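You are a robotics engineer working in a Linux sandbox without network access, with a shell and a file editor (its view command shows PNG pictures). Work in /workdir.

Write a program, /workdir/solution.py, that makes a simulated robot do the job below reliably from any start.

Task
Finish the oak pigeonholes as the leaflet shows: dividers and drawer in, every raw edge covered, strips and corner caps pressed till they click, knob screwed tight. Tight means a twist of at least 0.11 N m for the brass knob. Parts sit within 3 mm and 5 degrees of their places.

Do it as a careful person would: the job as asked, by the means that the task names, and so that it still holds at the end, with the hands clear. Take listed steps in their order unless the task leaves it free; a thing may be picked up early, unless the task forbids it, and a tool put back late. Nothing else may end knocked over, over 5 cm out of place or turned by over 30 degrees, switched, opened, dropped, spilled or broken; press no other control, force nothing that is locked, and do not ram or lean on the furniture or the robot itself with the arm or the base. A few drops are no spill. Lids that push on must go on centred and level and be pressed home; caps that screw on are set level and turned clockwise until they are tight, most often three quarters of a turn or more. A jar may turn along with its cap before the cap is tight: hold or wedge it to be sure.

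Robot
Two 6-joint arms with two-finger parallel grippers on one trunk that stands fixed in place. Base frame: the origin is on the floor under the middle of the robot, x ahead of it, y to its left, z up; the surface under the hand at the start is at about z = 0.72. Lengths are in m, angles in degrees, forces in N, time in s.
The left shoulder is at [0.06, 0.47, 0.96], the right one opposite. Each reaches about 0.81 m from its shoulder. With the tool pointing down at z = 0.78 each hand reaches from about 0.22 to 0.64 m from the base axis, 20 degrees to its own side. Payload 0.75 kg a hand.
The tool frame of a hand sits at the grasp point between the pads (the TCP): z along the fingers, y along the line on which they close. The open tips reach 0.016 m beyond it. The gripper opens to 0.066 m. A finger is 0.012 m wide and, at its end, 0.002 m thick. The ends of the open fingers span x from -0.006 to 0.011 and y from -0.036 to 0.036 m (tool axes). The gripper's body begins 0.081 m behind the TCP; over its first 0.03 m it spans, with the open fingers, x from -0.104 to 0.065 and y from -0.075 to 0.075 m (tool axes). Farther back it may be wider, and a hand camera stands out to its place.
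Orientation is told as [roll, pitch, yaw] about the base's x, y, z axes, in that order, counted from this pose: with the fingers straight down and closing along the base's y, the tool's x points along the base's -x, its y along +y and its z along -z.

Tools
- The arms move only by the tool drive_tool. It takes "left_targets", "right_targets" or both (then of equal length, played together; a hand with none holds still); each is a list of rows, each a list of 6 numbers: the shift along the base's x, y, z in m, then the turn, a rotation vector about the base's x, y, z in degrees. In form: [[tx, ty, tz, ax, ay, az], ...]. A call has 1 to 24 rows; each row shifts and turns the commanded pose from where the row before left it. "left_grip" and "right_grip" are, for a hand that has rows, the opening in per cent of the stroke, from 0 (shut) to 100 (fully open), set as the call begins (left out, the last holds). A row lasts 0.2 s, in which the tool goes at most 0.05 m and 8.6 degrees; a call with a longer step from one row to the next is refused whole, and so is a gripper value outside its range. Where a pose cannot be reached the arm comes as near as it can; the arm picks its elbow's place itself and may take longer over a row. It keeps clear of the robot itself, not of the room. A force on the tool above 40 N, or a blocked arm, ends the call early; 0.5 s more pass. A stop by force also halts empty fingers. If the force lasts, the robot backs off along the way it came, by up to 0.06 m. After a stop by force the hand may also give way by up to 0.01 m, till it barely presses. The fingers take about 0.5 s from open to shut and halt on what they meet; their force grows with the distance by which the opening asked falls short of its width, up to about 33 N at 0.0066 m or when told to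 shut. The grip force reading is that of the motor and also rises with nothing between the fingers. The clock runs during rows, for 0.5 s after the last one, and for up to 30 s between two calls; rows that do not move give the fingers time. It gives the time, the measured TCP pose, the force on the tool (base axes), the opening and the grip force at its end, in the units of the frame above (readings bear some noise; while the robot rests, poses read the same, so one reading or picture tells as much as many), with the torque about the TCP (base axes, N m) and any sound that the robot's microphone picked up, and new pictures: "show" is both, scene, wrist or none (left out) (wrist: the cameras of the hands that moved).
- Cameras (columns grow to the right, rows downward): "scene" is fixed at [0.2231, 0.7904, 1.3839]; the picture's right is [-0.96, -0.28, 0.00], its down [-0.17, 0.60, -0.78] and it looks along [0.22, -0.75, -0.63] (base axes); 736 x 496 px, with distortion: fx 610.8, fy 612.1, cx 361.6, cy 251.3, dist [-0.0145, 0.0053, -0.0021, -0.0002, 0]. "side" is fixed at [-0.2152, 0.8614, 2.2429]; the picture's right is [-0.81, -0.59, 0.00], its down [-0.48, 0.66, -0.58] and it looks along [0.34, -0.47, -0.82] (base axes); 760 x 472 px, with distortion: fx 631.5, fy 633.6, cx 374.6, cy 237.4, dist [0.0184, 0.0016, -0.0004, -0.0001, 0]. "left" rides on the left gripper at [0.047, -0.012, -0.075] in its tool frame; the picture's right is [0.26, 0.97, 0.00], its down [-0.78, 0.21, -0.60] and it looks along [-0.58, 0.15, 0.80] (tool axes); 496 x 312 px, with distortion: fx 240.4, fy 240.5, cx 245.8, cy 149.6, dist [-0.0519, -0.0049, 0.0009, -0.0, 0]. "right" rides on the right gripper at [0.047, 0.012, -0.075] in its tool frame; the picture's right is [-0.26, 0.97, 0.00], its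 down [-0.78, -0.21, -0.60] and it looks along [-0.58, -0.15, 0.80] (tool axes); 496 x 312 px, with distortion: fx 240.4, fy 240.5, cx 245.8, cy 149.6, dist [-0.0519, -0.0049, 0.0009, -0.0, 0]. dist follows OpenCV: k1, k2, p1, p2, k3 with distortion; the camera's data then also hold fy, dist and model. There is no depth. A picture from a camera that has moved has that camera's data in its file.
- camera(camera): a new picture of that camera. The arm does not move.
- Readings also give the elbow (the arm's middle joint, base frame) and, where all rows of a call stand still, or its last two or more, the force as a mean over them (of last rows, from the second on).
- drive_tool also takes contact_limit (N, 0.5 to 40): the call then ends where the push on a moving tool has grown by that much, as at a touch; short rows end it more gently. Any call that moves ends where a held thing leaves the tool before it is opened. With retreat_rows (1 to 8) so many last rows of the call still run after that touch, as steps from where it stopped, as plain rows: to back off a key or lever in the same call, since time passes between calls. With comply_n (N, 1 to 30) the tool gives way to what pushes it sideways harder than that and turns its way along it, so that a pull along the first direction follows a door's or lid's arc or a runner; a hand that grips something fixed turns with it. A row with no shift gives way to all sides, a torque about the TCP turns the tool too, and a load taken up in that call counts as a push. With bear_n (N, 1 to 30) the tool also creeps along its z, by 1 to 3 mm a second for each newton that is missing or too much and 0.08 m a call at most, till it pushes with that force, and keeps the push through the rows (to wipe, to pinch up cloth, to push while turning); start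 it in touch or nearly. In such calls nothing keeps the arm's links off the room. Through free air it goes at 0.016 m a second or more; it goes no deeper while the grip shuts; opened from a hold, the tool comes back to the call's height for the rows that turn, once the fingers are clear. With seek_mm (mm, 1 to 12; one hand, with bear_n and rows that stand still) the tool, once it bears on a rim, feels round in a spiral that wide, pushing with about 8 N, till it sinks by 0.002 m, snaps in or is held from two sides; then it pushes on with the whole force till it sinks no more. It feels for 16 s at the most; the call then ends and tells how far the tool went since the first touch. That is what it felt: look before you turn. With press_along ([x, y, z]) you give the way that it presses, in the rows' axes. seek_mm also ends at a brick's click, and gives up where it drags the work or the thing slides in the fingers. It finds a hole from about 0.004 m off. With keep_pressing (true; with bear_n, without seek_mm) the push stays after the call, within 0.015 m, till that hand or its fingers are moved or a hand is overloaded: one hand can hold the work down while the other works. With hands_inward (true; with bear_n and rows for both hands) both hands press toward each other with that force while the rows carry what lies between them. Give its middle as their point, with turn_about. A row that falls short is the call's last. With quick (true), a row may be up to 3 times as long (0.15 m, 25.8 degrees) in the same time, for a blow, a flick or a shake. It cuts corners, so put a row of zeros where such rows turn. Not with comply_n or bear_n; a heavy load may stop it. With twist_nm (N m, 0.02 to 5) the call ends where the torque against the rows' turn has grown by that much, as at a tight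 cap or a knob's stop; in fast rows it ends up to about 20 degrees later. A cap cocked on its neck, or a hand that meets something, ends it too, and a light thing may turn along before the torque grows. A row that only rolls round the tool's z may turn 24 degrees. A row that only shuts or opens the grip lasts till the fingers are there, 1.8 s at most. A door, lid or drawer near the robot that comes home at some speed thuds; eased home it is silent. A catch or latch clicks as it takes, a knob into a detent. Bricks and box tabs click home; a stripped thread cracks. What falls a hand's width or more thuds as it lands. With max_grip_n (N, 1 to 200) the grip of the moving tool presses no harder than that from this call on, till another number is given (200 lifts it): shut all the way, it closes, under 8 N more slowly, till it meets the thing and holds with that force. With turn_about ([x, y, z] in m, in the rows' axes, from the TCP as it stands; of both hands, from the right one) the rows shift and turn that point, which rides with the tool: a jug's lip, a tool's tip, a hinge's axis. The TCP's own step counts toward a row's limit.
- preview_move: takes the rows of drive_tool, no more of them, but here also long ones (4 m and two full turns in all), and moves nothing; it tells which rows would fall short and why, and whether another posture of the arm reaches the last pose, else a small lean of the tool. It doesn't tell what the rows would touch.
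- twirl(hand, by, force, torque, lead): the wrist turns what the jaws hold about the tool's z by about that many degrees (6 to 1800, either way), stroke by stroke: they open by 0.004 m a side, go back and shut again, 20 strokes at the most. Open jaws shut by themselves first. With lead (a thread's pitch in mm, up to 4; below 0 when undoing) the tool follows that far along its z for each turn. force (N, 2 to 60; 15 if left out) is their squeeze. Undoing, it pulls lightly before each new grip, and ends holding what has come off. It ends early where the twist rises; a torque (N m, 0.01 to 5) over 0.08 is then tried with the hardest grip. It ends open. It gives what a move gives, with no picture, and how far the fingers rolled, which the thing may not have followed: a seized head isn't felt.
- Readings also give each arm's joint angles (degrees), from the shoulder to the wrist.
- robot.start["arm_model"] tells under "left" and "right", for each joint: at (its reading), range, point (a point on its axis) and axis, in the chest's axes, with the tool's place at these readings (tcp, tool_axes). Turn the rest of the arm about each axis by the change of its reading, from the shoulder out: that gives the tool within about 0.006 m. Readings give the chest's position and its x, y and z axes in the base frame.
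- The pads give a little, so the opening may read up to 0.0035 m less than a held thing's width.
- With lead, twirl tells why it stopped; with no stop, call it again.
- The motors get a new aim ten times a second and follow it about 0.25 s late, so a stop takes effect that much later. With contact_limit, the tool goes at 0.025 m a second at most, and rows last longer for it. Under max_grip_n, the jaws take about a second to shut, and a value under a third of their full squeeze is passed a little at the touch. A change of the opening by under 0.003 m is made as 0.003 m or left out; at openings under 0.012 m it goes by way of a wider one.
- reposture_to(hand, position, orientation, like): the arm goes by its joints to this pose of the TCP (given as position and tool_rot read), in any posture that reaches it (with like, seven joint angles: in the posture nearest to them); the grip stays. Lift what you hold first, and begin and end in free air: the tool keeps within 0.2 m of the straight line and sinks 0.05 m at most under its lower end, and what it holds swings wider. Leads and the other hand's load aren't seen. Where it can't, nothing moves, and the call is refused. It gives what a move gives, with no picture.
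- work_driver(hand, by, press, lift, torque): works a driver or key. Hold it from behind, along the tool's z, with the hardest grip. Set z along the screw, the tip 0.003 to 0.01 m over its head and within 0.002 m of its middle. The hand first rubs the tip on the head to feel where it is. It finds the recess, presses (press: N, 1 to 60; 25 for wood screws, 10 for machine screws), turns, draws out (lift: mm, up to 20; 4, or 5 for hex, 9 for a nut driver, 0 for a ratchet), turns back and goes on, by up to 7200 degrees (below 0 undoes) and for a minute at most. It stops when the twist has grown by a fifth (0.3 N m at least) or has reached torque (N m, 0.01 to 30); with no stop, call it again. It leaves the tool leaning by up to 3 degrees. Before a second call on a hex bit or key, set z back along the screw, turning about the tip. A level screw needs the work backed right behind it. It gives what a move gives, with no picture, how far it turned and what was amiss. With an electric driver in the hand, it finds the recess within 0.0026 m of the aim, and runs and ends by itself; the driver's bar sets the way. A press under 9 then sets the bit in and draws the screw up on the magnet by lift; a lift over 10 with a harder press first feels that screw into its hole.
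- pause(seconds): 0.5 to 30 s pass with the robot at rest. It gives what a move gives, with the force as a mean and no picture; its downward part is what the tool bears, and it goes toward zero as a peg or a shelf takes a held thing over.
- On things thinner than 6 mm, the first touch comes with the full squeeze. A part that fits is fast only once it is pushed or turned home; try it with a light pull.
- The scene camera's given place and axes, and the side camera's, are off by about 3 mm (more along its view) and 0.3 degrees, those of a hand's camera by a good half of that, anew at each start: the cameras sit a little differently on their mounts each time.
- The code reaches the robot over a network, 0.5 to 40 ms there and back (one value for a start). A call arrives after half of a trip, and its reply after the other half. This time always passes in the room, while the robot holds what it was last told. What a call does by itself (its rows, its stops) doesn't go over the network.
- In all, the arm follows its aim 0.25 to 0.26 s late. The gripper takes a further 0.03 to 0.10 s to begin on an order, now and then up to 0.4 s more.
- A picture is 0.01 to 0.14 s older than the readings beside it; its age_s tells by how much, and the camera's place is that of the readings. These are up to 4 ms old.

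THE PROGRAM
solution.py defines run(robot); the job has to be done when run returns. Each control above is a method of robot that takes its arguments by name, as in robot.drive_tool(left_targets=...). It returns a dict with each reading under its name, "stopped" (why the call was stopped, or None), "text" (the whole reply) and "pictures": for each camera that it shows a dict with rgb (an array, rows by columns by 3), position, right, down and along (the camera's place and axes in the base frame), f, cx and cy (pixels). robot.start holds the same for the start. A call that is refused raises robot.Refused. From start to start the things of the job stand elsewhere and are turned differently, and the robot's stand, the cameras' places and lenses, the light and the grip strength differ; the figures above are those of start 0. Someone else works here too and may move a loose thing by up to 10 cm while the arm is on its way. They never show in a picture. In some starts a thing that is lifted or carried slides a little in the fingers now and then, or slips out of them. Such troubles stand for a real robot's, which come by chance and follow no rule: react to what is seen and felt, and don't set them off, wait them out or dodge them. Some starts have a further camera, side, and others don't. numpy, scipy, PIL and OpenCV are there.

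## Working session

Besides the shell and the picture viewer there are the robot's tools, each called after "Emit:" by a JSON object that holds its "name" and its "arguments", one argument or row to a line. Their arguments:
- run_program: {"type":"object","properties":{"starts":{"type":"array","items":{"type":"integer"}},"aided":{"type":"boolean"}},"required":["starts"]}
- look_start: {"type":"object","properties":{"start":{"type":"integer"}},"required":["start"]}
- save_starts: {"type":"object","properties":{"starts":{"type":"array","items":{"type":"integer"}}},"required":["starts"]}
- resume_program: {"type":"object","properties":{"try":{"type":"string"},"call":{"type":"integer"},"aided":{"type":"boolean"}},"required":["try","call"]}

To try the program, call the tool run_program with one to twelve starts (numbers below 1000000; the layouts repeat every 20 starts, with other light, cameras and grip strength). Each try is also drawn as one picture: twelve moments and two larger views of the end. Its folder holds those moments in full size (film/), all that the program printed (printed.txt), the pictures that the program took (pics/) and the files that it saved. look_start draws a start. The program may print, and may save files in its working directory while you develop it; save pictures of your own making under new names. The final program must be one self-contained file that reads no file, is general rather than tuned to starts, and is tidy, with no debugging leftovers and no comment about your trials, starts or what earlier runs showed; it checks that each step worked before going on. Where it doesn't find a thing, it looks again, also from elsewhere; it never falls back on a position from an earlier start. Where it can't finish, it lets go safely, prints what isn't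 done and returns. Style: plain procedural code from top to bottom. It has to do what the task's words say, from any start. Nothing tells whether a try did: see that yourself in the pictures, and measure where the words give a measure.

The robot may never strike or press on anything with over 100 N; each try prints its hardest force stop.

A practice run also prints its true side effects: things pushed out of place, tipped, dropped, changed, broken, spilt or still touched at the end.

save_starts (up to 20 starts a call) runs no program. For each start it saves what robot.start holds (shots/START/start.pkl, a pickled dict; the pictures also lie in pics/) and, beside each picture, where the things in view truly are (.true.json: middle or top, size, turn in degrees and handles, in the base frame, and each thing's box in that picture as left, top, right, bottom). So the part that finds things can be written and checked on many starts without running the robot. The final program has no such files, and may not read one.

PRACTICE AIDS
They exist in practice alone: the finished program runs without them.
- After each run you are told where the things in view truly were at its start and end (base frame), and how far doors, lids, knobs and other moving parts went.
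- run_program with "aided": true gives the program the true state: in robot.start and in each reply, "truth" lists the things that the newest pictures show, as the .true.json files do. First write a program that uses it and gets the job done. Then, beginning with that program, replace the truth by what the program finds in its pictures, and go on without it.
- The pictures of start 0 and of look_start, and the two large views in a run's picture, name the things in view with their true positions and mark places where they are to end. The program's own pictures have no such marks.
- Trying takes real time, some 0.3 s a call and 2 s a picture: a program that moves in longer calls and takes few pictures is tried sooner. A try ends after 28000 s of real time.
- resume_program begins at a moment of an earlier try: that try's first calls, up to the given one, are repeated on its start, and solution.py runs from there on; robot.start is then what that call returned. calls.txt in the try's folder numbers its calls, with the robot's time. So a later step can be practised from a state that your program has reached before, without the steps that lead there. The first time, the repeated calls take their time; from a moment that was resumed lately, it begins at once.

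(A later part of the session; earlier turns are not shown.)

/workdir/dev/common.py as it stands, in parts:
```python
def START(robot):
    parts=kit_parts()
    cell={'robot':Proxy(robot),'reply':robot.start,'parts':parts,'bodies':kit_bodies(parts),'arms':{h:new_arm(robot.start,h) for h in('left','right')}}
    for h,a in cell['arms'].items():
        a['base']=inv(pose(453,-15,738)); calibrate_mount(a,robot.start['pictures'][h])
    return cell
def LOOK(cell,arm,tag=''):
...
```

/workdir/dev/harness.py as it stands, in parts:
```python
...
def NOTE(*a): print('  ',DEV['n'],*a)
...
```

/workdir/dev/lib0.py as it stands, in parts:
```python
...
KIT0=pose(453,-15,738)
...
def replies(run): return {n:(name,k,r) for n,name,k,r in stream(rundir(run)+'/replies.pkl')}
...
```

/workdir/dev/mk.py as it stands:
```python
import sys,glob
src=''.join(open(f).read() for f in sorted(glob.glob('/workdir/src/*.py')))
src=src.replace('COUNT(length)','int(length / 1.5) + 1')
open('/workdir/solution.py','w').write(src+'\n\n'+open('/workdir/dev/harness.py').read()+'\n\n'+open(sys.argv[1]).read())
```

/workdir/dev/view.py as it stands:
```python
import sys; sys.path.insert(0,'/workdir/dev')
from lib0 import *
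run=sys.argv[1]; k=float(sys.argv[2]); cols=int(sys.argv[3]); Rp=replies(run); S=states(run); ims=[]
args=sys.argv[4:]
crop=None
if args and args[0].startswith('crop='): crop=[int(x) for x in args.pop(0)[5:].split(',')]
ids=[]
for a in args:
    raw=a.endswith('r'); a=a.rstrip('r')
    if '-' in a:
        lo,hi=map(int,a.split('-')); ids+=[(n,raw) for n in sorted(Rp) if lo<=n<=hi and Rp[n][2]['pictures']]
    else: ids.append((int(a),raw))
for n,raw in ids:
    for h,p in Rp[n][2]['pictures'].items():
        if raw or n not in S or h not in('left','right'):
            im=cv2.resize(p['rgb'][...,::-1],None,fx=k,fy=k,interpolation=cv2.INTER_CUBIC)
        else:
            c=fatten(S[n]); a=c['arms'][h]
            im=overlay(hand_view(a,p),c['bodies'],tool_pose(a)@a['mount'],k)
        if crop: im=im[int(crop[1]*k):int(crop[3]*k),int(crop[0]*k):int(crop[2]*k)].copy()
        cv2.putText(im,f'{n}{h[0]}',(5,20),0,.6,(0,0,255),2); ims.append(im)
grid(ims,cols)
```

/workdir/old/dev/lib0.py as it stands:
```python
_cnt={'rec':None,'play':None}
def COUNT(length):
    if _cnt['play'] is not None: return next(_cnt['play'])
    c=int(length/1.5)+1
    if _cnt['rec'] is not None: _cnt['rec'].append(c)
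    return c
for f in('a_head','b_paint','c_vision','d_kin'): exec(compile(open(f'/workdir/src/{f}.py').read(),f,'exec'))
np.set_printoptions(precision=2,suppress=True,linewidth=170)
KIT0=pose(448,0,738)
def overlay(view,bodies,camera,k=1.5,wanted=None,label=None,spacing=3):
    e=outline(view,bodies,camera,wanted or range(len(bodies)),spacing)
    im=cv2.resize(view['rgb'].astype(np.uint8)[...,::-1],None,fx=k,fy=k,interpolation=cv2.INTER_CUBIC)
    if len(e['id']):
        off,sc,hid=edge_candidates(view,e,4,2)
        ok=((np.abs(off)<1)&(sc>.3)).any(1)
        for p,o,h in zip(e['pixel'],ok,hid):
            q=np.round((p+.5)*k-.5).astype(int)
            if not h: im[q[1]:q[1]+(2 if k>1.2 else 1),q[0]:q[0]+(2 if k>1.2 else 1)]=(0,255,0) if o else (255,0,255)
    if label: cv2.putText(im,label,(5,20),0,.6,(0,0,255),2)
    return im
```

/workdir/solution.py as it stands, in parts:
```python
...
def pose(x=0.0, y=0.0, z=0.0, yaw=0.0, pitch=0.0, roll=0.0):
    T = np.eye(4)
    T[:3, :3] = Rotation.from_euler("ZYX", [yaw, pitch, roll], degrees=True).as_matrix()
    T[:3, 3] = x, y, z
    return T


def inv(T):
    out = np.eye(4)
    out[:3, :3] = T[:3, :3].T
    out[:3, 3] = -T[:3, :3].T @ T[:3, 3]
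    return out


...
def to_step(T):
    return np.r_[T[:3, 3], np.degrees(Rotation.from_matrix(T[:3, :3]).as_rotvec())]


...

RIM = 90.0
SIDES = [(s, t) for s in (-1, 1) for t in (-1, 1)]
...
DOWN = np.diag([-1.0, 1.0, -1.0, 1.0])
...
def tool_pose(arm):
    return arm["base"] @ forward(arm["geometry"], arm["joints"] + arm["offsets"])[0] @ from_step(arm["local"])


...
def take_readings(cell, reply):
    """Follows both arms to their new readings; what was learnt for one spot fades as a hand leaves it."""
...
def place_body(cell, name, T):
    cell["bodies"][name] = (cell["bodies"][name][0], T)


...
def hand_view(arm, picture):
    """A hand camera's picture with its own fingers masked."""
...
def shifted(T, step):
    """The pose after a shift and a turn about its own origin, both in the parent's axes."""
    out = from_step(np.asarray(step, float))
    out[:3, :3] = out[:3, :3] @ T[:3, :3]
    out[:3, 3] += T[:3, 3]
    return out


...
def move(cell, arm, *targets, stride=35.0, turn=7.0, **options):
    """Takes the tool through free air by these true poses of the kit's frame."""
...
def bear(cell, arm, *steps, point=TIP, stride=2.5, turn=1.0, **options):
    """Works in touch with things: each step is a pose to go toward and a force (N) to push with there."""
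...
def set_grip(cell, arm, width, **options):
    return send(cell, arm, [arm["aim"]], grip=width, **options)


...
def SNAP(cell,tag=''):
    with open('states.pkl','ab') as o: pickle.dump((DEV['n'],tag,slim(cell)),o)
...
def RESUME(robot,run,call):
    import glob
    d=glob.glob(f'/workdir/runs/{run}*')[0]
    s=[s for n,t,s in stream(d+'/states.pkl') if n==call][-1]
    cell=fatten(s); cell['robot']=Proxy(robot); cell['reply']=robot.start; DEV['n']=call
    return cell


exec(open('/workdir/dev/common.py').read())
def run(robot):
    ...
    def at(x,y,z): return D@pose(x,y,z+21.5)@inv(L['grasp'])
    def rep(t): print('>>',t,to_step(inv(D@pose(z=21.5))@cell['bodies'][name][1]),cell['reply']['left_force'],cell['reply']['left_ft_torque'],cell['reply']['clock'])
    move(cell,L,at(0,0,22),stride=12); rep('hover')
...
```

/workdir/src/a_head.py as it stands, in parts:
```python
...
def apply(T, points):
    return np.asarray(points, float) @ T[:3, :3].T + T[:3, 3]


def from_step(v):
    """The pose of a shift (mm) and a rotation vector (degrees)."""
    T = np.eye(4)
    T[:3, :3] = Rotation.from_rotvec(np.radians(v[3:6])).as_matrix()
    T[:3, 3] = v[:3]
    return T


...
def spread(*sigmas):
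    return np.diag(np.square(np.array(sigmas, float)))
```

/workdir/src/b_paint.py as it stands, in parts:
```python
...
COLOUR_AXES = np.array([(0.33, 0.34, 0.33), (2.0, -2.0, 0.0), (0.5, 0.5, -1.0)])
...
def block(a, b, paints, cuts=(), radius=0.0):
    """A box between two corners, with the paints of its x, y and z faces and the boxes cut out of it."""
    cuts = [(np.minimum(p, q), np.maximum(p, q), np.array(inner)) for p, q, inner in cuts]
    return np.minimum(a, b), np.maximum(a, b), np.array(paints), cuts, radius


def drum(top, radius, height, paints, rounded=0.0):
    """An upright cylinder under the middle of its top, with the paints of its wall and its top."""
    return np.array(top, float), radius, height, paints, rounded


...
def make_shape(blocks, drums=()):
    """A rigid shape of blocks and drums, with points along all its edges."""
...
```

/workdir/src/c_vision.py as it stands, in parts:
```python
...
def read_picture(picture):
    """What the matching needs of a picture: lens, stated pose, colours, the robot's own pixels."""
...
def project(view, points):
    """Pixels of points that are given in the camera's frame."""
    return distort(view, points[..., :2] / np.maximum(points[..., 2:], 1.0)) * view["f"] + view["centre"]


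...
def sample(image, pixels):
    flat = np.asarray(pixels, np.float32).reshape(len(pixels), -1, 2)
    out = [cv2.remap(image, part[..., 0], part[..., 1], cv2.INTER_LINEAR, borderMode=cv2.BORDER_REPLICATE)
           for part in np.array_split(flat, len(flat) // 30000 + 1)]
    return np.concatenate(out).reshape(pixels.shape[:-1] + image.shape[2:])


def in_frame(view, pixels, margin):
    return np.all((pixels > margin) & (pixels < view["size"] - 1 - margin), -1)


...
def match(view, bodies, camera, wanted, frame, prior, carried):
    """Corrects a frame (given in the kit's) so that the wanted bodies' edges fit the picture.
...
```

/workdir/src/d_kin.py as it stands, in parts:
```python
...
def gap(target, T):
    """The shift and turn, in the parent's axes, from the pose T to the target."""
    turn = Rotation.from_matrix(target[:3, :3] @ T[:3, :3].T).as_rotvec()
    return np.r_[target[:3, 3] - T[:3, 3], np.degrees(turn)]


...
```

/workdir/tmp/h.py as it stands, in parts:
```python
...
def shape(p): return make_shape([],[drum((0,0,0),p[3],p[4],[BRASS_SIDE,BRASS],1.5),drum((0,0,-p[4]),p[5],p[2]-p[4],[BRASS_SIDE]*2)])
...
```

View /workdir/tmp/m.png

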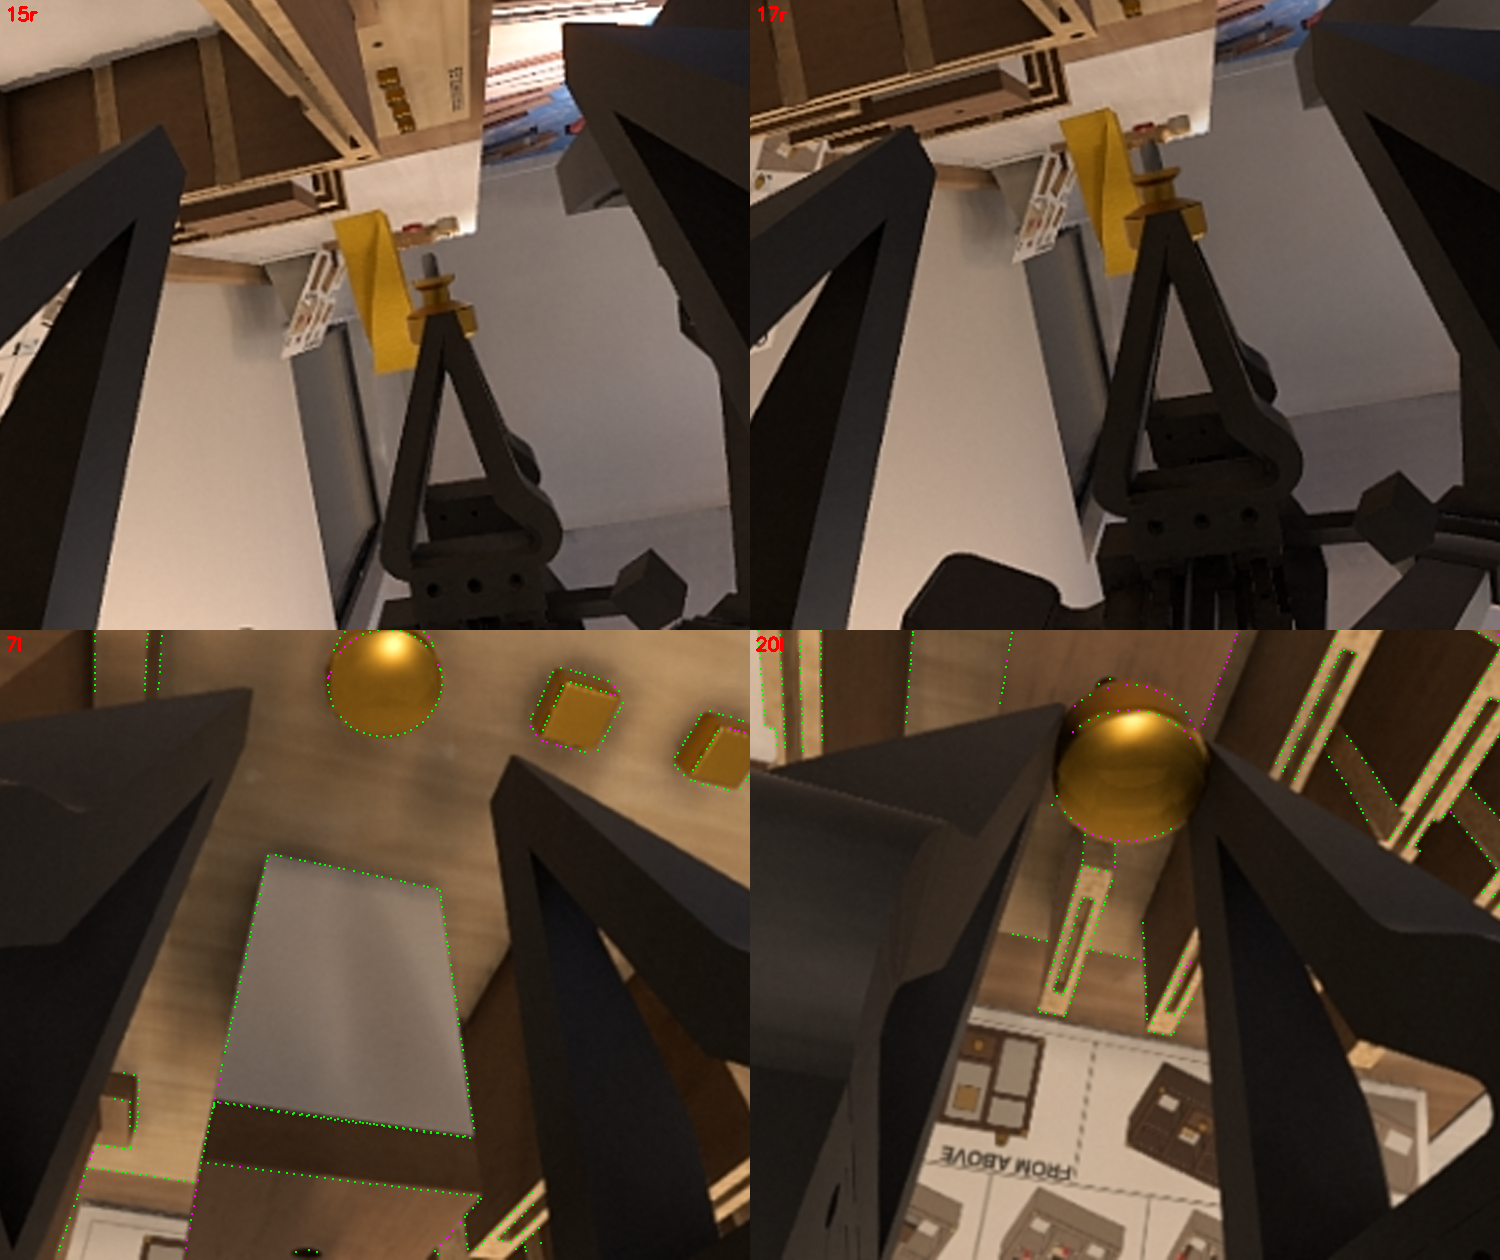

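```bash
cd /workdir; stat -c '%y %n' runs/015_start*/solution.py runs/015_start*/film.png runs/015_start*/states.pkl runs/015_start*/pics/00[0-4]*left.png | cut -c12-19,36-
cat > tmp/e8.py <<'E'
exec(open('/workdir/dev/common.py').read())
def run(robot):
    cell=RESUME(robot,'015_start5',27); L,R=cell['arms']['left'],cell['arms']['right']
    name='knob'; D=cell['bodies']['drawer'][1]
    def rep(t): print('>>',t,to_step(inv(D@pose(z=21.5))@tool_pose(L)@L['grasp']),L['width'],cell['reply']['left_force'],cell['reply']['left_ft_torque'],cell['reply']['clock'])
    bear(cell,L,(D@pose(0,0,6+21.5)@inv(L['grasp']),(0,0,0))); rep('relax')
    set_grip(cell,L,40); L['held']=None; rep('open')
    K=D@pose(z=27.5); place_body(cell,name,K)
    G=K@pose(0,0,-8,0)@DOWN@pose(-1,0,-15.8)
    move(cell,L,shifted(G,[0,0,30,0,0,0]),stride=10); LOOK(cell,L)
    move(cell,L,G,stride=6); L['grasp']=inv(G)@K; rep('regrip')
    for i in range(6):
        r=cell['robot'].twirl(hand='left',by=360,force=20,torque=0.15,lead=1.0); take_readings(cell,r); rep('twirl')
        print([k for k in r if not k.startswith(('left','right','chest'))],r['stopped'])
        v=hand_view(L,cell['robot'].camera(camera='left')['pictures']['left']); SNAP(cell)
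E
python3 dev/mk.py tmp/e8.py
```

```text
15:13:46 runs/015_start3/solution.py
15:13:45 runs/015_start4/solution.py
15:13:46 runs/015_start5/solution.py
00:00:00 runs/015_start3/film.png
00:00:00 runs/015_start4/film.png
00:00:00 runs/015_start5/film.png
15:14:42 runs/015_start3/states.pkl
15:14:37 runs/015_start4/states.pkl
15:14:41 runs/015_start5/states.pkl
00:00:00 runs/015_start3/pics/000_left.png
00:00:00 runs/015_start3/pics/004_left.png
00:00:00 runs/015_start4/pics/000_left.png
00:00:00 runs/015_start4/pics/004_left.png
00:00:00 runs/015_start5/pics/000_left.png
00:00:00 runs/015_start5/pics/004_left.png
```

Emit:
{"name": "resume_program", "arguments": {
  "try": "015_start5",
  "call": 27
}}

```text
start 5: the program ran to its end; ended at 480 s after 17 calls; force stops 0; side effects: none; picture: runs/016_start5/film.png
truly, at the start (base frame, m): upright divider middle [0.503, 0.375, 0.768], turned -90.0 degrees; upright divider middle [0.503, 0.325, 0.768], turned -90.0 degrees; short divider middle [0.558, 0.275, 0.768], turned 0.0 degrees; short divider middle [0.448, 0.275, 0.768], turned 0.0 degrees; short divider middle [0.558, 0.225, 0.768], turned 0.0 degrees; little drawer middle [0.443, 0.21, 0.784], turned 0.0 degrees; corner cap middle [0.338, 0.375, 0.739], turned -90.0 degrees; corner cap middle [0.338, 0.333, 0.739], turned -90.0 degrees; corner cap middle [0.338, 0.291, 0.739], turned -90.0 degrees; corner cap middle [0.338, 0.249, 0.739], turned -90.0 degrees; long edge strip middle [0.448, -0.22, 0.747], turned 0.0 degrees; medium edge strip middle [0.398, -0.298, 0.747], turned -90.0 degrees; medium edge strip middle [0.398, -0.376, 0.747], turned -90.0 degrees; long edge strip middle [0.448, -0.259, 0.747], turned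 0.0 degrees; medium edge strip middle [0.398, -0.337, 0.747], turned -90.0 degrees; medium edge strip middle [0.398, -0.415, 0.747], turned -90.0 degrees
truly, at the end (base frame, m): upright divider middle [0.503, 0.375, 0.768], turned -90.0 degrees; upright divider middle [0.503, 0.325, 0.768], turned -90.0 degrees; short divider middle [0.558, 0.275, 0.768], turned 0.0 degrees; short divider middle [0.448, 0.275, 0.768], turned 0.0 degrees; short divider middle [0.558, 0.225, 0.768], turned 0.0 degrees; little drawer middle [0.453, 0.182, 0.784], turned -126.0 degrees; corner cap middle [0.338, 0.375, 0.739], turned -90.0 degrees; corner cap middle [0.338, 0.333, 0.739], turned -90.0 degrees; corner cap middle [0.338, 0.291, 0.739], turned -90.0 degrees; corner cap middle [0.338, 0.249, 0.739], turned -90.0 degrees; long edge strip middle [0.448, -0.22, 0.747], turned 0.0 degrees; medium edge strip middle [0.398, -0.298, 0.747], turned -90.0 degrees; medium edge strip middle [0.398, -0.376, 0.747], turned -90.0 degrees; long edge strip middle [0.448, -0.259, 0.747], turned 0.0 degrees; medium edge strip middle [0.398, -0.337, 0.747], turned -90.0 degrees; medium edge strip middle [0.398, -0.415, 0.747], turned -90.0 degrees
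>> relax [-0.45  0.54  6.39  0.2  -0.03 -0.27] 23.5 [5.0, -4.1, -1.4] [0.0, -0.05, 0.01] 41.9
>> open [-0.79  0.61  7.04 -0.   -0.03 -0.27] 40.300000000000004 [4.3, -3.1, -1.9] [0.05, 0.01, -0.04] 42.9
   30 move left [ 0.   -1.24  0.75  0.05 -0.14  0.24] None
   31 hand left [ 0.09 -0.16  0.44  0.02 -0.02  0.06] 0.96 619
   32 move left [ 0.56  0.35  0.79 -0.16  0.12 -0.13] None
>> regrip [ 0.54  0.33  6.79 -0.16  0.12 -0.13] 40.300000000000004 [-0.7, -0.6, 2.4] [0.02, 0.11, 0.01] 47.1
  * 33 twirl ['fingers rolled: 288.0', 'strokes: 4']
>> twirl [  2.74  -4.75 -12.11   0.58  -1.76 149.43] 65.8 [-2.0, 2.4, 0.1] [-0.07, -0.05, 0.0] 110.2
['stopped', 'text', 'clock', 'fingers rolled', 'strokes', 'pictures'] None
  * 35 twirl ['fingers rolled: 161.0', 'strokes: 3']
>> twirl [  4.46 -16.09 -12.37   0.75  -2.7  147.83] 65.5 [1.8, 0.0, 2.2] [0.01, 0.04, -0.03] 174.7
['stopped', 'text', 'clock', 'fingers rolled', 'strokes', 'pictures'] None
  * 37 twirl ['fingers rolled: 3.0', 'strokes: 3']
>> twirl [  2.32 -22.18  -7.49   0.1   -5.09 173.04] 65.8 [-1.1, 1.1, 0.6] [-0.01, -0.08, 0.04] 250.2
['stopped', 'text', 'clock', 'fingers rolled', 'strokes', 'pictures'] None
  * 39 twirl ['fingers rolled: 3.0', 'strokes: 3']
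>> twirl [  5.9  -25.75 -10.47   0.78  -6.49 152.45] 65.5 [-1.0, 2.6, 4.8] [-0.1, -0.1, 0.09] 312.0
['stopped', 'text', 'clock', 'fingers rolled', 'strokes', 'pictures'] None
  * 41 twirl ['fingers rolled: 140.0', 'strokes: 4']
>> twirl [  8.55 -36.79   3.75   0.42  -8.6  171.77] 66.0 [0.6, 0.9, 0.3] [-0.01, 0.03, 0.06] 410.0
['stopped', 'text', 'clock', 'fingers rolled', 'strokes', 'pictures'] None
  * 43 twirl ['fingers rolled: 3.0', 'strokes: 3']
>> twirl [ 12.76 -31.12  -5.77   0.06  -9.8  173.03] 66.0 [-0.6, 0.9, 1.3] [-0.03, 0.0, 0.05] 480.1
['stopped', 'text', 'clock', 'fingers rolled', 'strokes', 'pictures'] None
```

```bash
cd /workdir; ls runs/016_start5/film | head -20; python3 dev/view.py 016 1 3 31 34r 36r; python3 - <<'E'
import sys; sys.path.insert(0,'/workdir/dev')
from lib0 import *
Rp=replies('016')
print(Rp[33][2]['text']); print(Rp[32][2]['left_joint angles'])
E
```

```text
00_0s.png
01_6s.png
02_17s.png
03_23s.png
04_29s.png
05_41s.png
06_47s.png
07_175s.png
08_250s.png
09_312s.png
10_480s.png
11_480s.png
clock: 110.2
left_position: [0.4423, 0.2021, 0.848]
left_tool_rot: [3.3, 1.2, 153.0]
left_force: [-2.0, 2.4, 0.1]
left_mean force: [-0.9, 1.07, 1.37]
left_ft_torque: [-0.07, -0.05, 0.0]
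left_grip_width: 0.0658
left_grasp_force: 0.1
left_joint angles: [33.7, 29.3, 0.0, 89.7, 3.6, 59.5, -175.2]
left_elbow: [0.225, 0.3601, 1.1931]
right_position: [0.378, -0.2738, 0.9528]
right_tool_rot: [0.4, -1.8, 0.3]
right_force: [-0.7, 0.1, 0.4]
right_mean force: [-0.01, -0.01, 0.01]
right_ft_torque: [0.01, 0.02, 0.04]
right_grip_width: 0.066
right_grasp_force: 0.1
right_joint angles: [32.0, 5.0, 0.0, 104.8, -0.7, 68.6, 31.9]
right_elbow: [0.132, -0.4251, 1.2539]
chest position: [-0.0, 0.0, 0.96]
chest axes: [[1.0, 0.0, 0.0], [0.0, 1.0, 0.0], [0.0, 0.0, 1.0]]
fingers rolled: 288.0
strokes: 4
[32.6, 26.6, 0.0, 90.3, 5.0, 60.8, 33.6]
```

View /workdir/tmp/m.png

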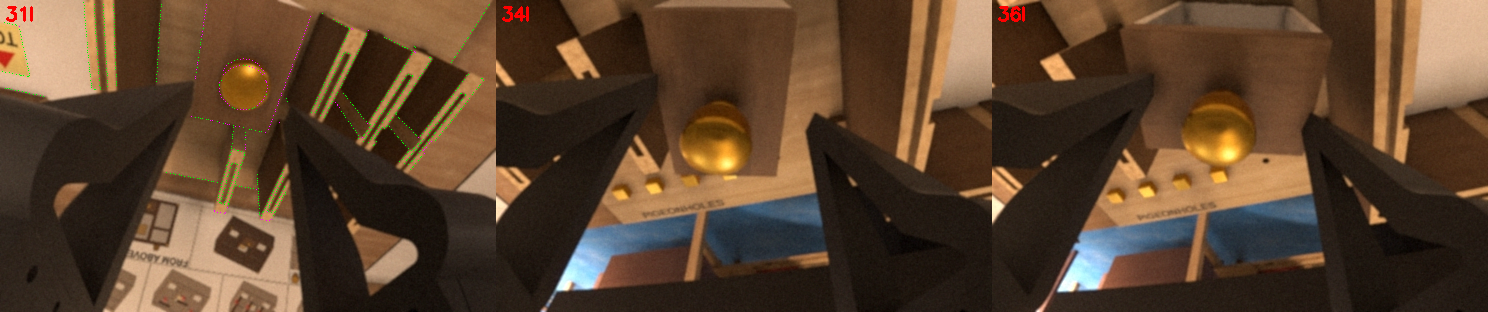

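```bash
cd /workdir
cat > src/b_shapes.py <<'E'


# ---------------------------------------------------------------- the drawing of the kit

RIM = 90.0
STRIP_HEAD = 8.0
SIDES = [(s, t) for s in (-1, 1) for t in (-1, 1)]


def carcass_shape():
    groove, slot, cuts = [RAW_SIDE, RAW_SIDE, WHITE], [SLOT] * 3, []
    for s, t in SIDES:
        cuts.append(((s * 94, t * 47.5 - 8.5, 6), (s * 97, t * 47.5 + 8.5, RIM), groove))
        cuts.append(((t * 32 - 6.5, s * 134.45, 6), (t * 32 + 6.5, s * 137.45, RIM), groove))
    for s in (-1, 1):
        cuts.append(((s * 102 - 2.5, -122.5, RIM - 9), (s * 102 + 2.5, 122.5, RIM), slot))
        cuts.append(((-82, s * 142.45 - 2.5, RIM - 9), (82, s * 142.45 + 2.5, RIM), slot))
    hollow = ((-94, -134.45, 6), (94, 134.45, RIM), [OAK, OAK, WHITE])
    return make_shape([block((-110, -150.45, 0), (110, 150.45, RIM), [OAK, OAK, RAW], cuts + [hollow] + cuts[:8]),
                       block((25, -25, 6), (75, 25, 6.1), [LABEL] * 3)],
                      [drum((s * 102, t * 142.45, RIM), 3.4, 0, [HOLE] * 2) for s, t in SIDES])


def divider_shape(length, thickness, slot, grooved):
    y = thickness / 2
    cuts = [((t * 32 - 6.5, s * y, -84), (t * 32 + 6.5, s * (y - 3), 0), [RAW_SIDE] * 3) for s, t in SIDES if grooved]
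    cuts.append(((-slot / 2, -2.5, -9), (slot / 2, 2.5, 0), [SLOT] * 3))
    return make_shape([block((-length / 2, -y, -84), (length / 2, y, 0), [RAW_SIDE, OAK, RAW], cuts)])


def strip_shape(length, width):
    return make_shape([block((-length / 2, -width / 2, -STRIP_HEAD), (length / 2, width / 2, 0),
                             [STRIP_SIDE, STRIP_SIDE, STRIP], radius=1.0)])


def cap_shape():
    return make_shape([block((-8, -8, -10), (8, 8, 0), [BRASS_SIDE, BRASS_SIDE, BRASS], radius=1.0)])


def drawer_shape():
    hollow = ((-34.5, -23, -88), (34.5, 27, -16), [INSIDE] * 3)
    return make_shape([block((-38.5, -27, -12), (38.5, 27, 0), [OAK, OAK, FRONT], radius=0.5),
                       block((-38.4, -26.9, -92), (38.4, 26.9, -12), [GREY] * 3, [hollow])],
                      [drum((0, 0, 0), 3.2, 0, [HOLE] * 2)])


def knob_shape():
    return make_shape([], [drum((0, 0, 0), 12, 10.5, [BRASS_SIDE, BRASS], 1.0),
                           drum((0, 0, -10.5), 5, 9, [BRASS_SIDE] * 2), drum((0, 0, -19.5), 8, 2, [BRASS_SIDE] * 2)])


def board_shape(parts):
    blocks = [block((-175, -430, -18), (175, 430, 0), [BOARD_SIDE, BOARD_SIDE, BOARD]),
              block((-180, -3000, -40), (3000, 3000, -18), [TABLE] * 3)]
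    for s, t in SIDES:
        corner = (s * 122.8, t * 163.2, 0)
        blocks.append(block(corner, (s * 81.4, t * 151.9, 12), [RAW_SIDE, RAW_SIDE, BRACKET]))
        blocks.append(block(corner, (s * 111.5, t * 121.8, 12), [RAW_SIDE, RAW_SIDE, BRACKET]))
    for part in parts:
        if part["kind"] == "strip":
            (x, y, top), reach = part["nest"][:3, 3], np.array(part["size"]) / 2 - 3
            blocks.append(block(np.r_[(x, y) - reach, 0], np.r_[(x, y) + reach, top - STRIP_HEAD], [REST] * 3))
    holes = [drum(part["nest"][:3, 3] * (1, 1, 0), 3.4, 0, [HOLE] * 2) for part in parts
             if part["kind"] in ("cap", "knob")]
    return make_shape(blocks, holes)


def kit_parts():
    """The parts in the leaflet's order.

    A part's origin is the middle of its top and its length lies along x.  Its
    foot (length, width, depth under the top) is what goes into the carcass,
    its nest is where it is packed and its home is where it belongs.
    """
    parts = {}

    def add(name, kind, size, foot, shape, nest, home):
        parts[name] = {"name": name, "kind": kind, "size": size, "foot": foot, "shape": shape, "nest": nest,
                       "home": home, **HANDLING[kind]}

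    upright, short = divider_shape(192.8, 16, 164, True), divider_shape(83.7, 12, 55, False)
    for name, y, home in (("left upright", 390, 47.5), ("right upright", 340, -47.5)):
        add(name, "divider", (192.8, 16), (192.8, 16, 84), upright, pose(50, y, 72), pose(0, home, RIM))
    for name, nest, home in (("middle divider", (105, 290), (-32, 0)), ("right divider", (105, 240), (32, -94.95)),
                             ("left divider", (-5, 290), (32, 94.95))):
        add(name, "divider", (83.7, 12), (83.7, 12, 84), short, pose(*nest, 72), pose(*home, RIM, 90))
    corners = {"far right": (1, -1), "near right": (-1, -1), "far left": (1, 1), "near left": (-1, 1)}
    for i, (corner, (s, t)) in enumerate(corners.items()):
        add(corner + " cap", "cap", (16, 16), (0, 6, 18), cap_shape(), pose(-115, 390 - 42 * i, 10),
            pose(s * 102, t * 142.45, RIM + 10))
    top = RIM + STRIP_HEAD
    for i, (wall, s) in enumerate({"far": 1, "near": -1}.items()):
        add(wall + " strip", "strip", (268, 16), (244, 4, 14), strip_shape(268, 16), pose(-5, -205 - 39 * i, 16),
            pose(s * 102, 0, top, 90))
    walls = {"left wall": 142.45, "left upright": 47.5, "right upright": -47.5, "right wall": -142.45}
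    for i, (wall, y) in enumerate(walls.items()):
        add(wall + " strip", "strip", (187, 16), (163, 4, 14), strip_shape(187, 16), pose(-55, -283 - 39 * i, 16),
            pose(0, y, top))
    for i, divider in enumerate(["left divider", "middle divider", "right divider"]):
        add(divider + " strip", "strip", (78, 12), (54, 4, 14), strip_shape(78, 12), pose(110, -283 - 39 * i, 16),
            parts[divider]["home"] @ pose(z=STRIP_HEAD))
    add("drawer", "drawer", (77, 54), (76.8, 53.8, 92), drawer_shape(), pose(-10, 225, 92), pose(-66, 0, top, -90))
    add("knob", "knob", (24, 24), (0, 5.5, 30.5), knob_shape(), pose(-115, 215, 21.5), pose(-66, 0, top + 21.5))
    return parts


def kit_bodies(parts):
    """The shapes of the kit as it is packed, with their poses."""
    bodies = {"board": (board_shape(parts.values()), pose()), "carcass": (carcass_shape(), pose())}
    bodies.update({name: (part["shape"], part["nest"]) for name, part in parts.items()})
    return bodies


# How each kind of part is handled.  depths: how far below the top the fingertips may reach; yaws: how it may be
# gripped; turns: how it may sit; travel: how deep its foot goes in; loose: how deep before it must be pressed or
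# screwed; roll and dip: its tilt as it enters; short: how far it starts from the end and from the side of the hole.
HANDLING = {
    "divider": {"depths": (36, 29, 22), "yaws": (0, 180), "turns": (0, 180), "travel": 84, "loose": 84,
                "roll": 14, "dip": 7.0, "short": (1.0, 2.5)},
    "cap": {"depths": (9,), "yaws": (0, 90, 180, 270), "turns": (0, 90, 180, 270), "travel": 8, "loose": 7,
            "roll": 20, "dip": 0.0, "short": (0.0, 1.2)},
    "strip": {"depths": (7.3,), "yaws": (0, 180), "turns": (0, 180), "travel": 6, "loose": 5.4,
              "roll": 20, "dip": 8.5, "short": (1.3, 1.3)},
    "drawer": {"depths": (8,), "yaws": (0, 180), "turns": (0,), "travel": 92, "loose": 92,
               "roll": 6, "dip": 7.0, "short": (3.0, 3.0)},
    "knob": {"depths": (9,), "yaws": (0, 45, 90, 270, 315), "turns": (0, 45, 90, 270, 315), "travel": 9, "loose": 3,
             "roll": 18, "dip": 0.0, "short": (0.0, 1.0)},
}
E
cat > src/c_wsearch.py <<'E'


# ---------------------------------------------------------------- searching

def top_view(view, camera, centre, half, scale):
    """The picture's changes of colour along x and y on the level plane through the centre."""
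    steps = np.arange(-half, half + 1) * scale
    points = apply(inv(camera), np.stack(np.broadcast_arrays(steps[None], steps[:, None], 0.0), -1) + centre)
    pixels = project(view, points)
    seen = in_frame(view, pixels, 3) & (points[..., 2] > 15) & (sample(view["robot"], pixels) == 0)
    colour = cv2.GaussianBlur(np.log(sample(view["rgb"], pixels) + 12) @ COLOUR_AXES.T, (0, 0), 1.0)
    seen = ndimage.binary_erosion(seen, iterations=2)[..., None]
    return np.gradient(colour, axis=1) * seen, np.gradient(colour, axis=0) * seen


def likely_poses(view, camera, shape, T, radius, count):
    """Level poses within a radius of T at which the outline of the shape's top shows best."""
    points, steps = shape["points"], shape["steps"]
    top = (points[:, 2] > points[:, 2].max() - 0.01) & (np.abs(steps[:, 2]) < 1e-6)
    points, steps = points[top], steps[top]
    size = np.hypot(*points[:, :2].T).max()
    scale = max(0.7, size / 70)
    own, half = int(size / scale) + 2, int((size + radius) / scale) + 2
    along_x, along_y = top_view(view, camera, T[:3, 3] + (0, 0, points[0, 2]), half, scale)
    normals = np.radians(np.arange(12) * 15)
    strengths = [np.linalg.norm(along_x * np.cos(a) + along_y * np.sin(a), axis=2) for a in normals]
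    strengths = [np.tanh((one - strengths[i - 6]) / 0.05).astype(np.float32) for i, one in enumerate(strengths)]
    yaws, scores = np.arange(0, 180, np.clip(np.degrees(2.5 * scale / size), 2, 15)), []
    for yaw in yaws:
        cells = np.round(apply(pose(yaw=yaw), points)[:, :2] / scale).astype(int) + own
        bins = np.round((np.degrees(np.arctan2(steps[:, 1], steps[:, 0])) + yaw + 90) / 15).astype(int) % 12
        score = 0
        for i in np.unique(bins):
            template = np.zeros((2 * own + 1, 2 * own + 1), np.float32)
            template[cells[bins == i, 1], cells[bins == i, 0]] = 1
            score = score + cv2.matchTemplate(strengths[i], template, cv2.TM_CCORR)
        scores.append(score)
    best, which = np.max(scores, 0), np.argmax(scores, 0)
    rows, columns = np.nonzero(best == ndimage.maximum_filter(best, int(8 / scale) | 1))
    order = np.argsort(-best[rows, columns])[:count]
    return [pose(*(T[:2, 3] + (np.array([column, row]) + own - half) * scale), T[2, 3], yaws[which[row, column]] + flip)
            for row, column in zip(rows[order], columns[order]) for flip in (0, 180)]


def find_kit(bodies, picture):
    """The kit's pose in the base frame from a fixed camera's picture, or None."""
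    view = read_picture(picture)
    found, most = None, 250
    for kit in likely_poses(view, view["stated"], bodies["carcass"][0], pose(450, 0, TABLE_TOP + 18), 250, 3):
        for prior in (spread(5, 5, 6, 0.3, 0.3, 1.5), spread(2, 2, 3, 0.2, 0.2, 0.5)):
            step, _, share, count = match(view, bodies, inv(kit) @ view["stated"], list(bodies), pose(), prior, "camera")
            kit = kit @ inv(from_step(step))
            NOTE("kit", to_step(kit), share, count)
            if share < 0.4:
                break
        if share > 0.55 and count > most:
            found, most = kit, count
            if share > 0.7:
                break
    return found
E
sed -i 's/^RIM = 90.0/TABLE_TOP = 720.0\nRIM = 90.0/' src/b_shapes.py
cat > tmp/i.py <<'E'
import sys; sys.path.insert(0,'/workdir/dev')
from lib0 import *
import lib0
B=kit_bodies(kit_parts()); log=[]
lib0.NOTE=lambda *a: log.append((round(a[2],2),int(a[3])))
for s in range(20):
    st=pickle.load(open(f'shots/{s}/start.pkl','rb'))
    for c in('scene','side'):
        if c not in st['pictures']: continue
        log.clear(); t=time.time(); k=find_kit(B,st['pictures'][c])
        print(s,c,None if k is None else gap(k,KIT0),round(time.time()-t,1),log[:6])
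E
python3 tmp/i.py
```

```text
0 scene [ 6.07  2.64 -1.35 -0.02 -0.01  0.1 ] 2.0 [(np.float64(0.94), 1574), (np.float64(0.94), 1575)]
0 side [ 1.    1.53 -0.51 -0.11  0.06  0.26] 1.5 [(np.float64(0.77), 599), (np.float64(0.76), 598)]
1 scene None 3.4 [(np.float64(0.12), 170), (np.float64(0.13), 175), (np.float64(0.14), 192), (np.float64(0.14), 189), (np.float64(0.09), 125), (np.float64(0.1), 125)]
1 side None 2.7 [(np.float64(0.13), 90), (np.float64(0.12), 79), (np.float64(0.13), 88), (np.float64(0.13), 89), (np.float64(0.15), 99), (np.float64(0.14), 92)]
2 scene [-5.61 -1.4  -4.92  0.07 -0.11 -0.37] 1.9 [(np.float64(0.91), 1358), (np.float64(0.91), 1359)]
2 side [ 7.79  0.07  6.77 -0.23 -0.22  0.13] 1.6 [(np.float64(0.81), 532), (np.float64(0.81), 530)]
3 scene [11.82 -3.03 -4.05  0.05  0.02  0.5 ] 1.9 [(np.float64(0.95), 1423), (np.float64(0.94), 1422)]
3 side [-0.31 -1.56  1.73  0.08  0.1  -0.09] 1.7 [(np.float64(0.78), 576), (np.float64(0.78), 575)]
4 scene [-2.97  2.96  0.28  0.2   0.07  0.01] 1.7 [(np.float64(0.91), 973), (np.float64(0.91), 973)]
4 side [-0.18  0.25 -2.06 -0.08  0.07  0.  ] 1.6 [(np.float64(0.83), 545), (np.float64(0.83), 545)]
5 scene [ 2.07 -7.54  3.95 -0.24 -0.06 -0.03] 1.7 [(np.float64(0.92), 961), (np.float64(0.92), 961)]
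5 side [-1.53 -4.54  4.33 -0.19  0.02  0.11] 1.6 [(np.float64(0.84), 950), (np.float64(0.84), 949)]
6 scene [-0.68  3.44  1.18  0.15 -0.2  -0.08] 1.9 [(np.float64(0.92), 1281), (np.float64(0.92), 1281)]
6 side [ 3.46  1.12 -0.2   0.1  -0.11  0.06] 1.6 [(np.float64(0.83), 651), (np.float64(0.83), 652)]
7 scene [-3.09  2.82 -2.3   0.21  0.2   0.03] 1.8 [(np.float64(0.88), 1182), (np.float64(0.88), 1182)]
7 side [ 2.97  2.77  1.31 -0.02 -0.11  0.02] 1.5 [(np.float64(0.8), 544), (np.float64(0.8), 546)]
8 scene [  0.86 -10.4    9.52  -0.36  -0.2   -0.25] 1.5 [(np.float64(0.84), 572), (np.float64(0.83), 571)]
8 side [ 2.42 -2.28 -0.95 -0.11 -0.02  0.01] 1.8 [(np.float64(0.94), 1367), (np.float64(0.94), 1367)]
9 scene [ 1.93  2.07 -7.89  0.4  -0.07  0.1 ] 1.9 [(np.float64(0.93), 1823), (np.float64(0.93), 1823)]
9 side [ 0.87 -0.65 -1.42  0.05 -0.03 -0.06] 1.5 [(np.float64(0.81), 537), (np.float64(0.81), 537)]
10 scene [-2.65  0.74  4.69  0.1   0.05 -0.1 ] 1.6 [(np.float64(0.88), 1011), (np.float64(0.88), 1009)]
10 side [ 7.27 -2.14  3.14 -0.12 -0.15  0.13] 1.5 [(np.float64(0.87), 468), (np.float64(0.88), 474)]
11 scene [ 2.7  -4.27 -1.28 -0.   -0.31 -0.03] 1.9 [(np.float64(0.93), 1434), (np.float64(0.93), 1432)]
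11 side [ 1.42  3.17 -1.4   0.01  0.04  0.23] 1.6 [(np.float64(0.88), 517), (np.float64(0.88), 517)]
12 scene [ 3.78  1.45 -1.38  0.02 -0.09  0.13] 1.9 [(np.float64(0.84), 1308), (np.float64(0.84), 1308)]
12 side None 2.3 [(np.float64(0.16), 42), (np.float64(0.14), 55), (np.float64(0.14), 35), (np.float64(0.13), 48), (np.float64(0.15), 41), (np.float64(0.14), 51)]
13 scene [ 4.81  1.23 -2.3   0.02  0.04  0.24] 1.6 [(np.float64(0.79), 604), (np.float64(0.8), 605)]
13 side [-1.77 -0.43 -0.15  0.02  0.15 -0.06] 1.7 [(np.float64(0.91), 656), (np.float64(0.91), 654)]
14 scene None 3.7 [(np.float64(0.19), 242), (np.float64(0.18), 266), (np.float64(0.2), 266), (np.float64(0.18), 252), (np.float64(0.18), 245), (np.float64(0.19), 266)]
14 side [-2.7  -2.55 -2.76 -0.01  0.14 -0.18] 1.6 [(np.float64(0.81), 509), (np.float64(0.81), 508)]
15 scene [ 5.41 -3.4  -0.2  -0.07 -0.18  0.02] 1.7 [(np.float64(0.9), 1102), (np.float64(0.9), 1104)]
15 side [ 1.37 -2.72  3.41 -0.16 -0.04  0.11] 1.6 [(np.float64(0.85), 600), (np.float64(0.85), 600)]
16 scene [ 0.26 -3.74 -1.73  0.12  0.08  0.08] 1.8 [(np.float64(0.83), 1017), (np.float64(0.84), 1020)]
16 side [ 3.03 -0.99  5.62  0.   -0.13  0.11] 1.9 [(np.float64(0.89), 1293), (np.float64(0.89), 1294)]
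17 scene [ 8.08 -1.63  0.72  0.14 -0.2   0.15] 1.8 [(np.float64(0.93), 1023), (np.float64(0.93), 1022)]
17 side [-0.5   3.12 -1.59  0.12 -0.08  0.1 ] 1.6 [(np.float64(0.93), 880), (np.float64(0.93), 877)]
18 scene [ 2.04 -1.72  0.83 -0.03 -0.19  0.07] 1.6 [(np.float64(0.84), 1020), (np.float64(0.84), 1019)]
18 side [ 1.03  1.4  -1.36  0.04 -0.04 -0.08] 1.7 [(np.float64(0.8), 969), (np.float64(0.8), 969)]
19 scene [ 3.51 -0.23  1.    0.15 -0.03  0.09] 1.7 [(np.float64(0.93), 1064), (np.float64(0.93), 1063)]
19 side [ 4.4  -0.37 -0.43 -0.1   0.02  0.25] 1.5 [(np.float64(0.84), 504), (np.float64(0.84), 504)]
```

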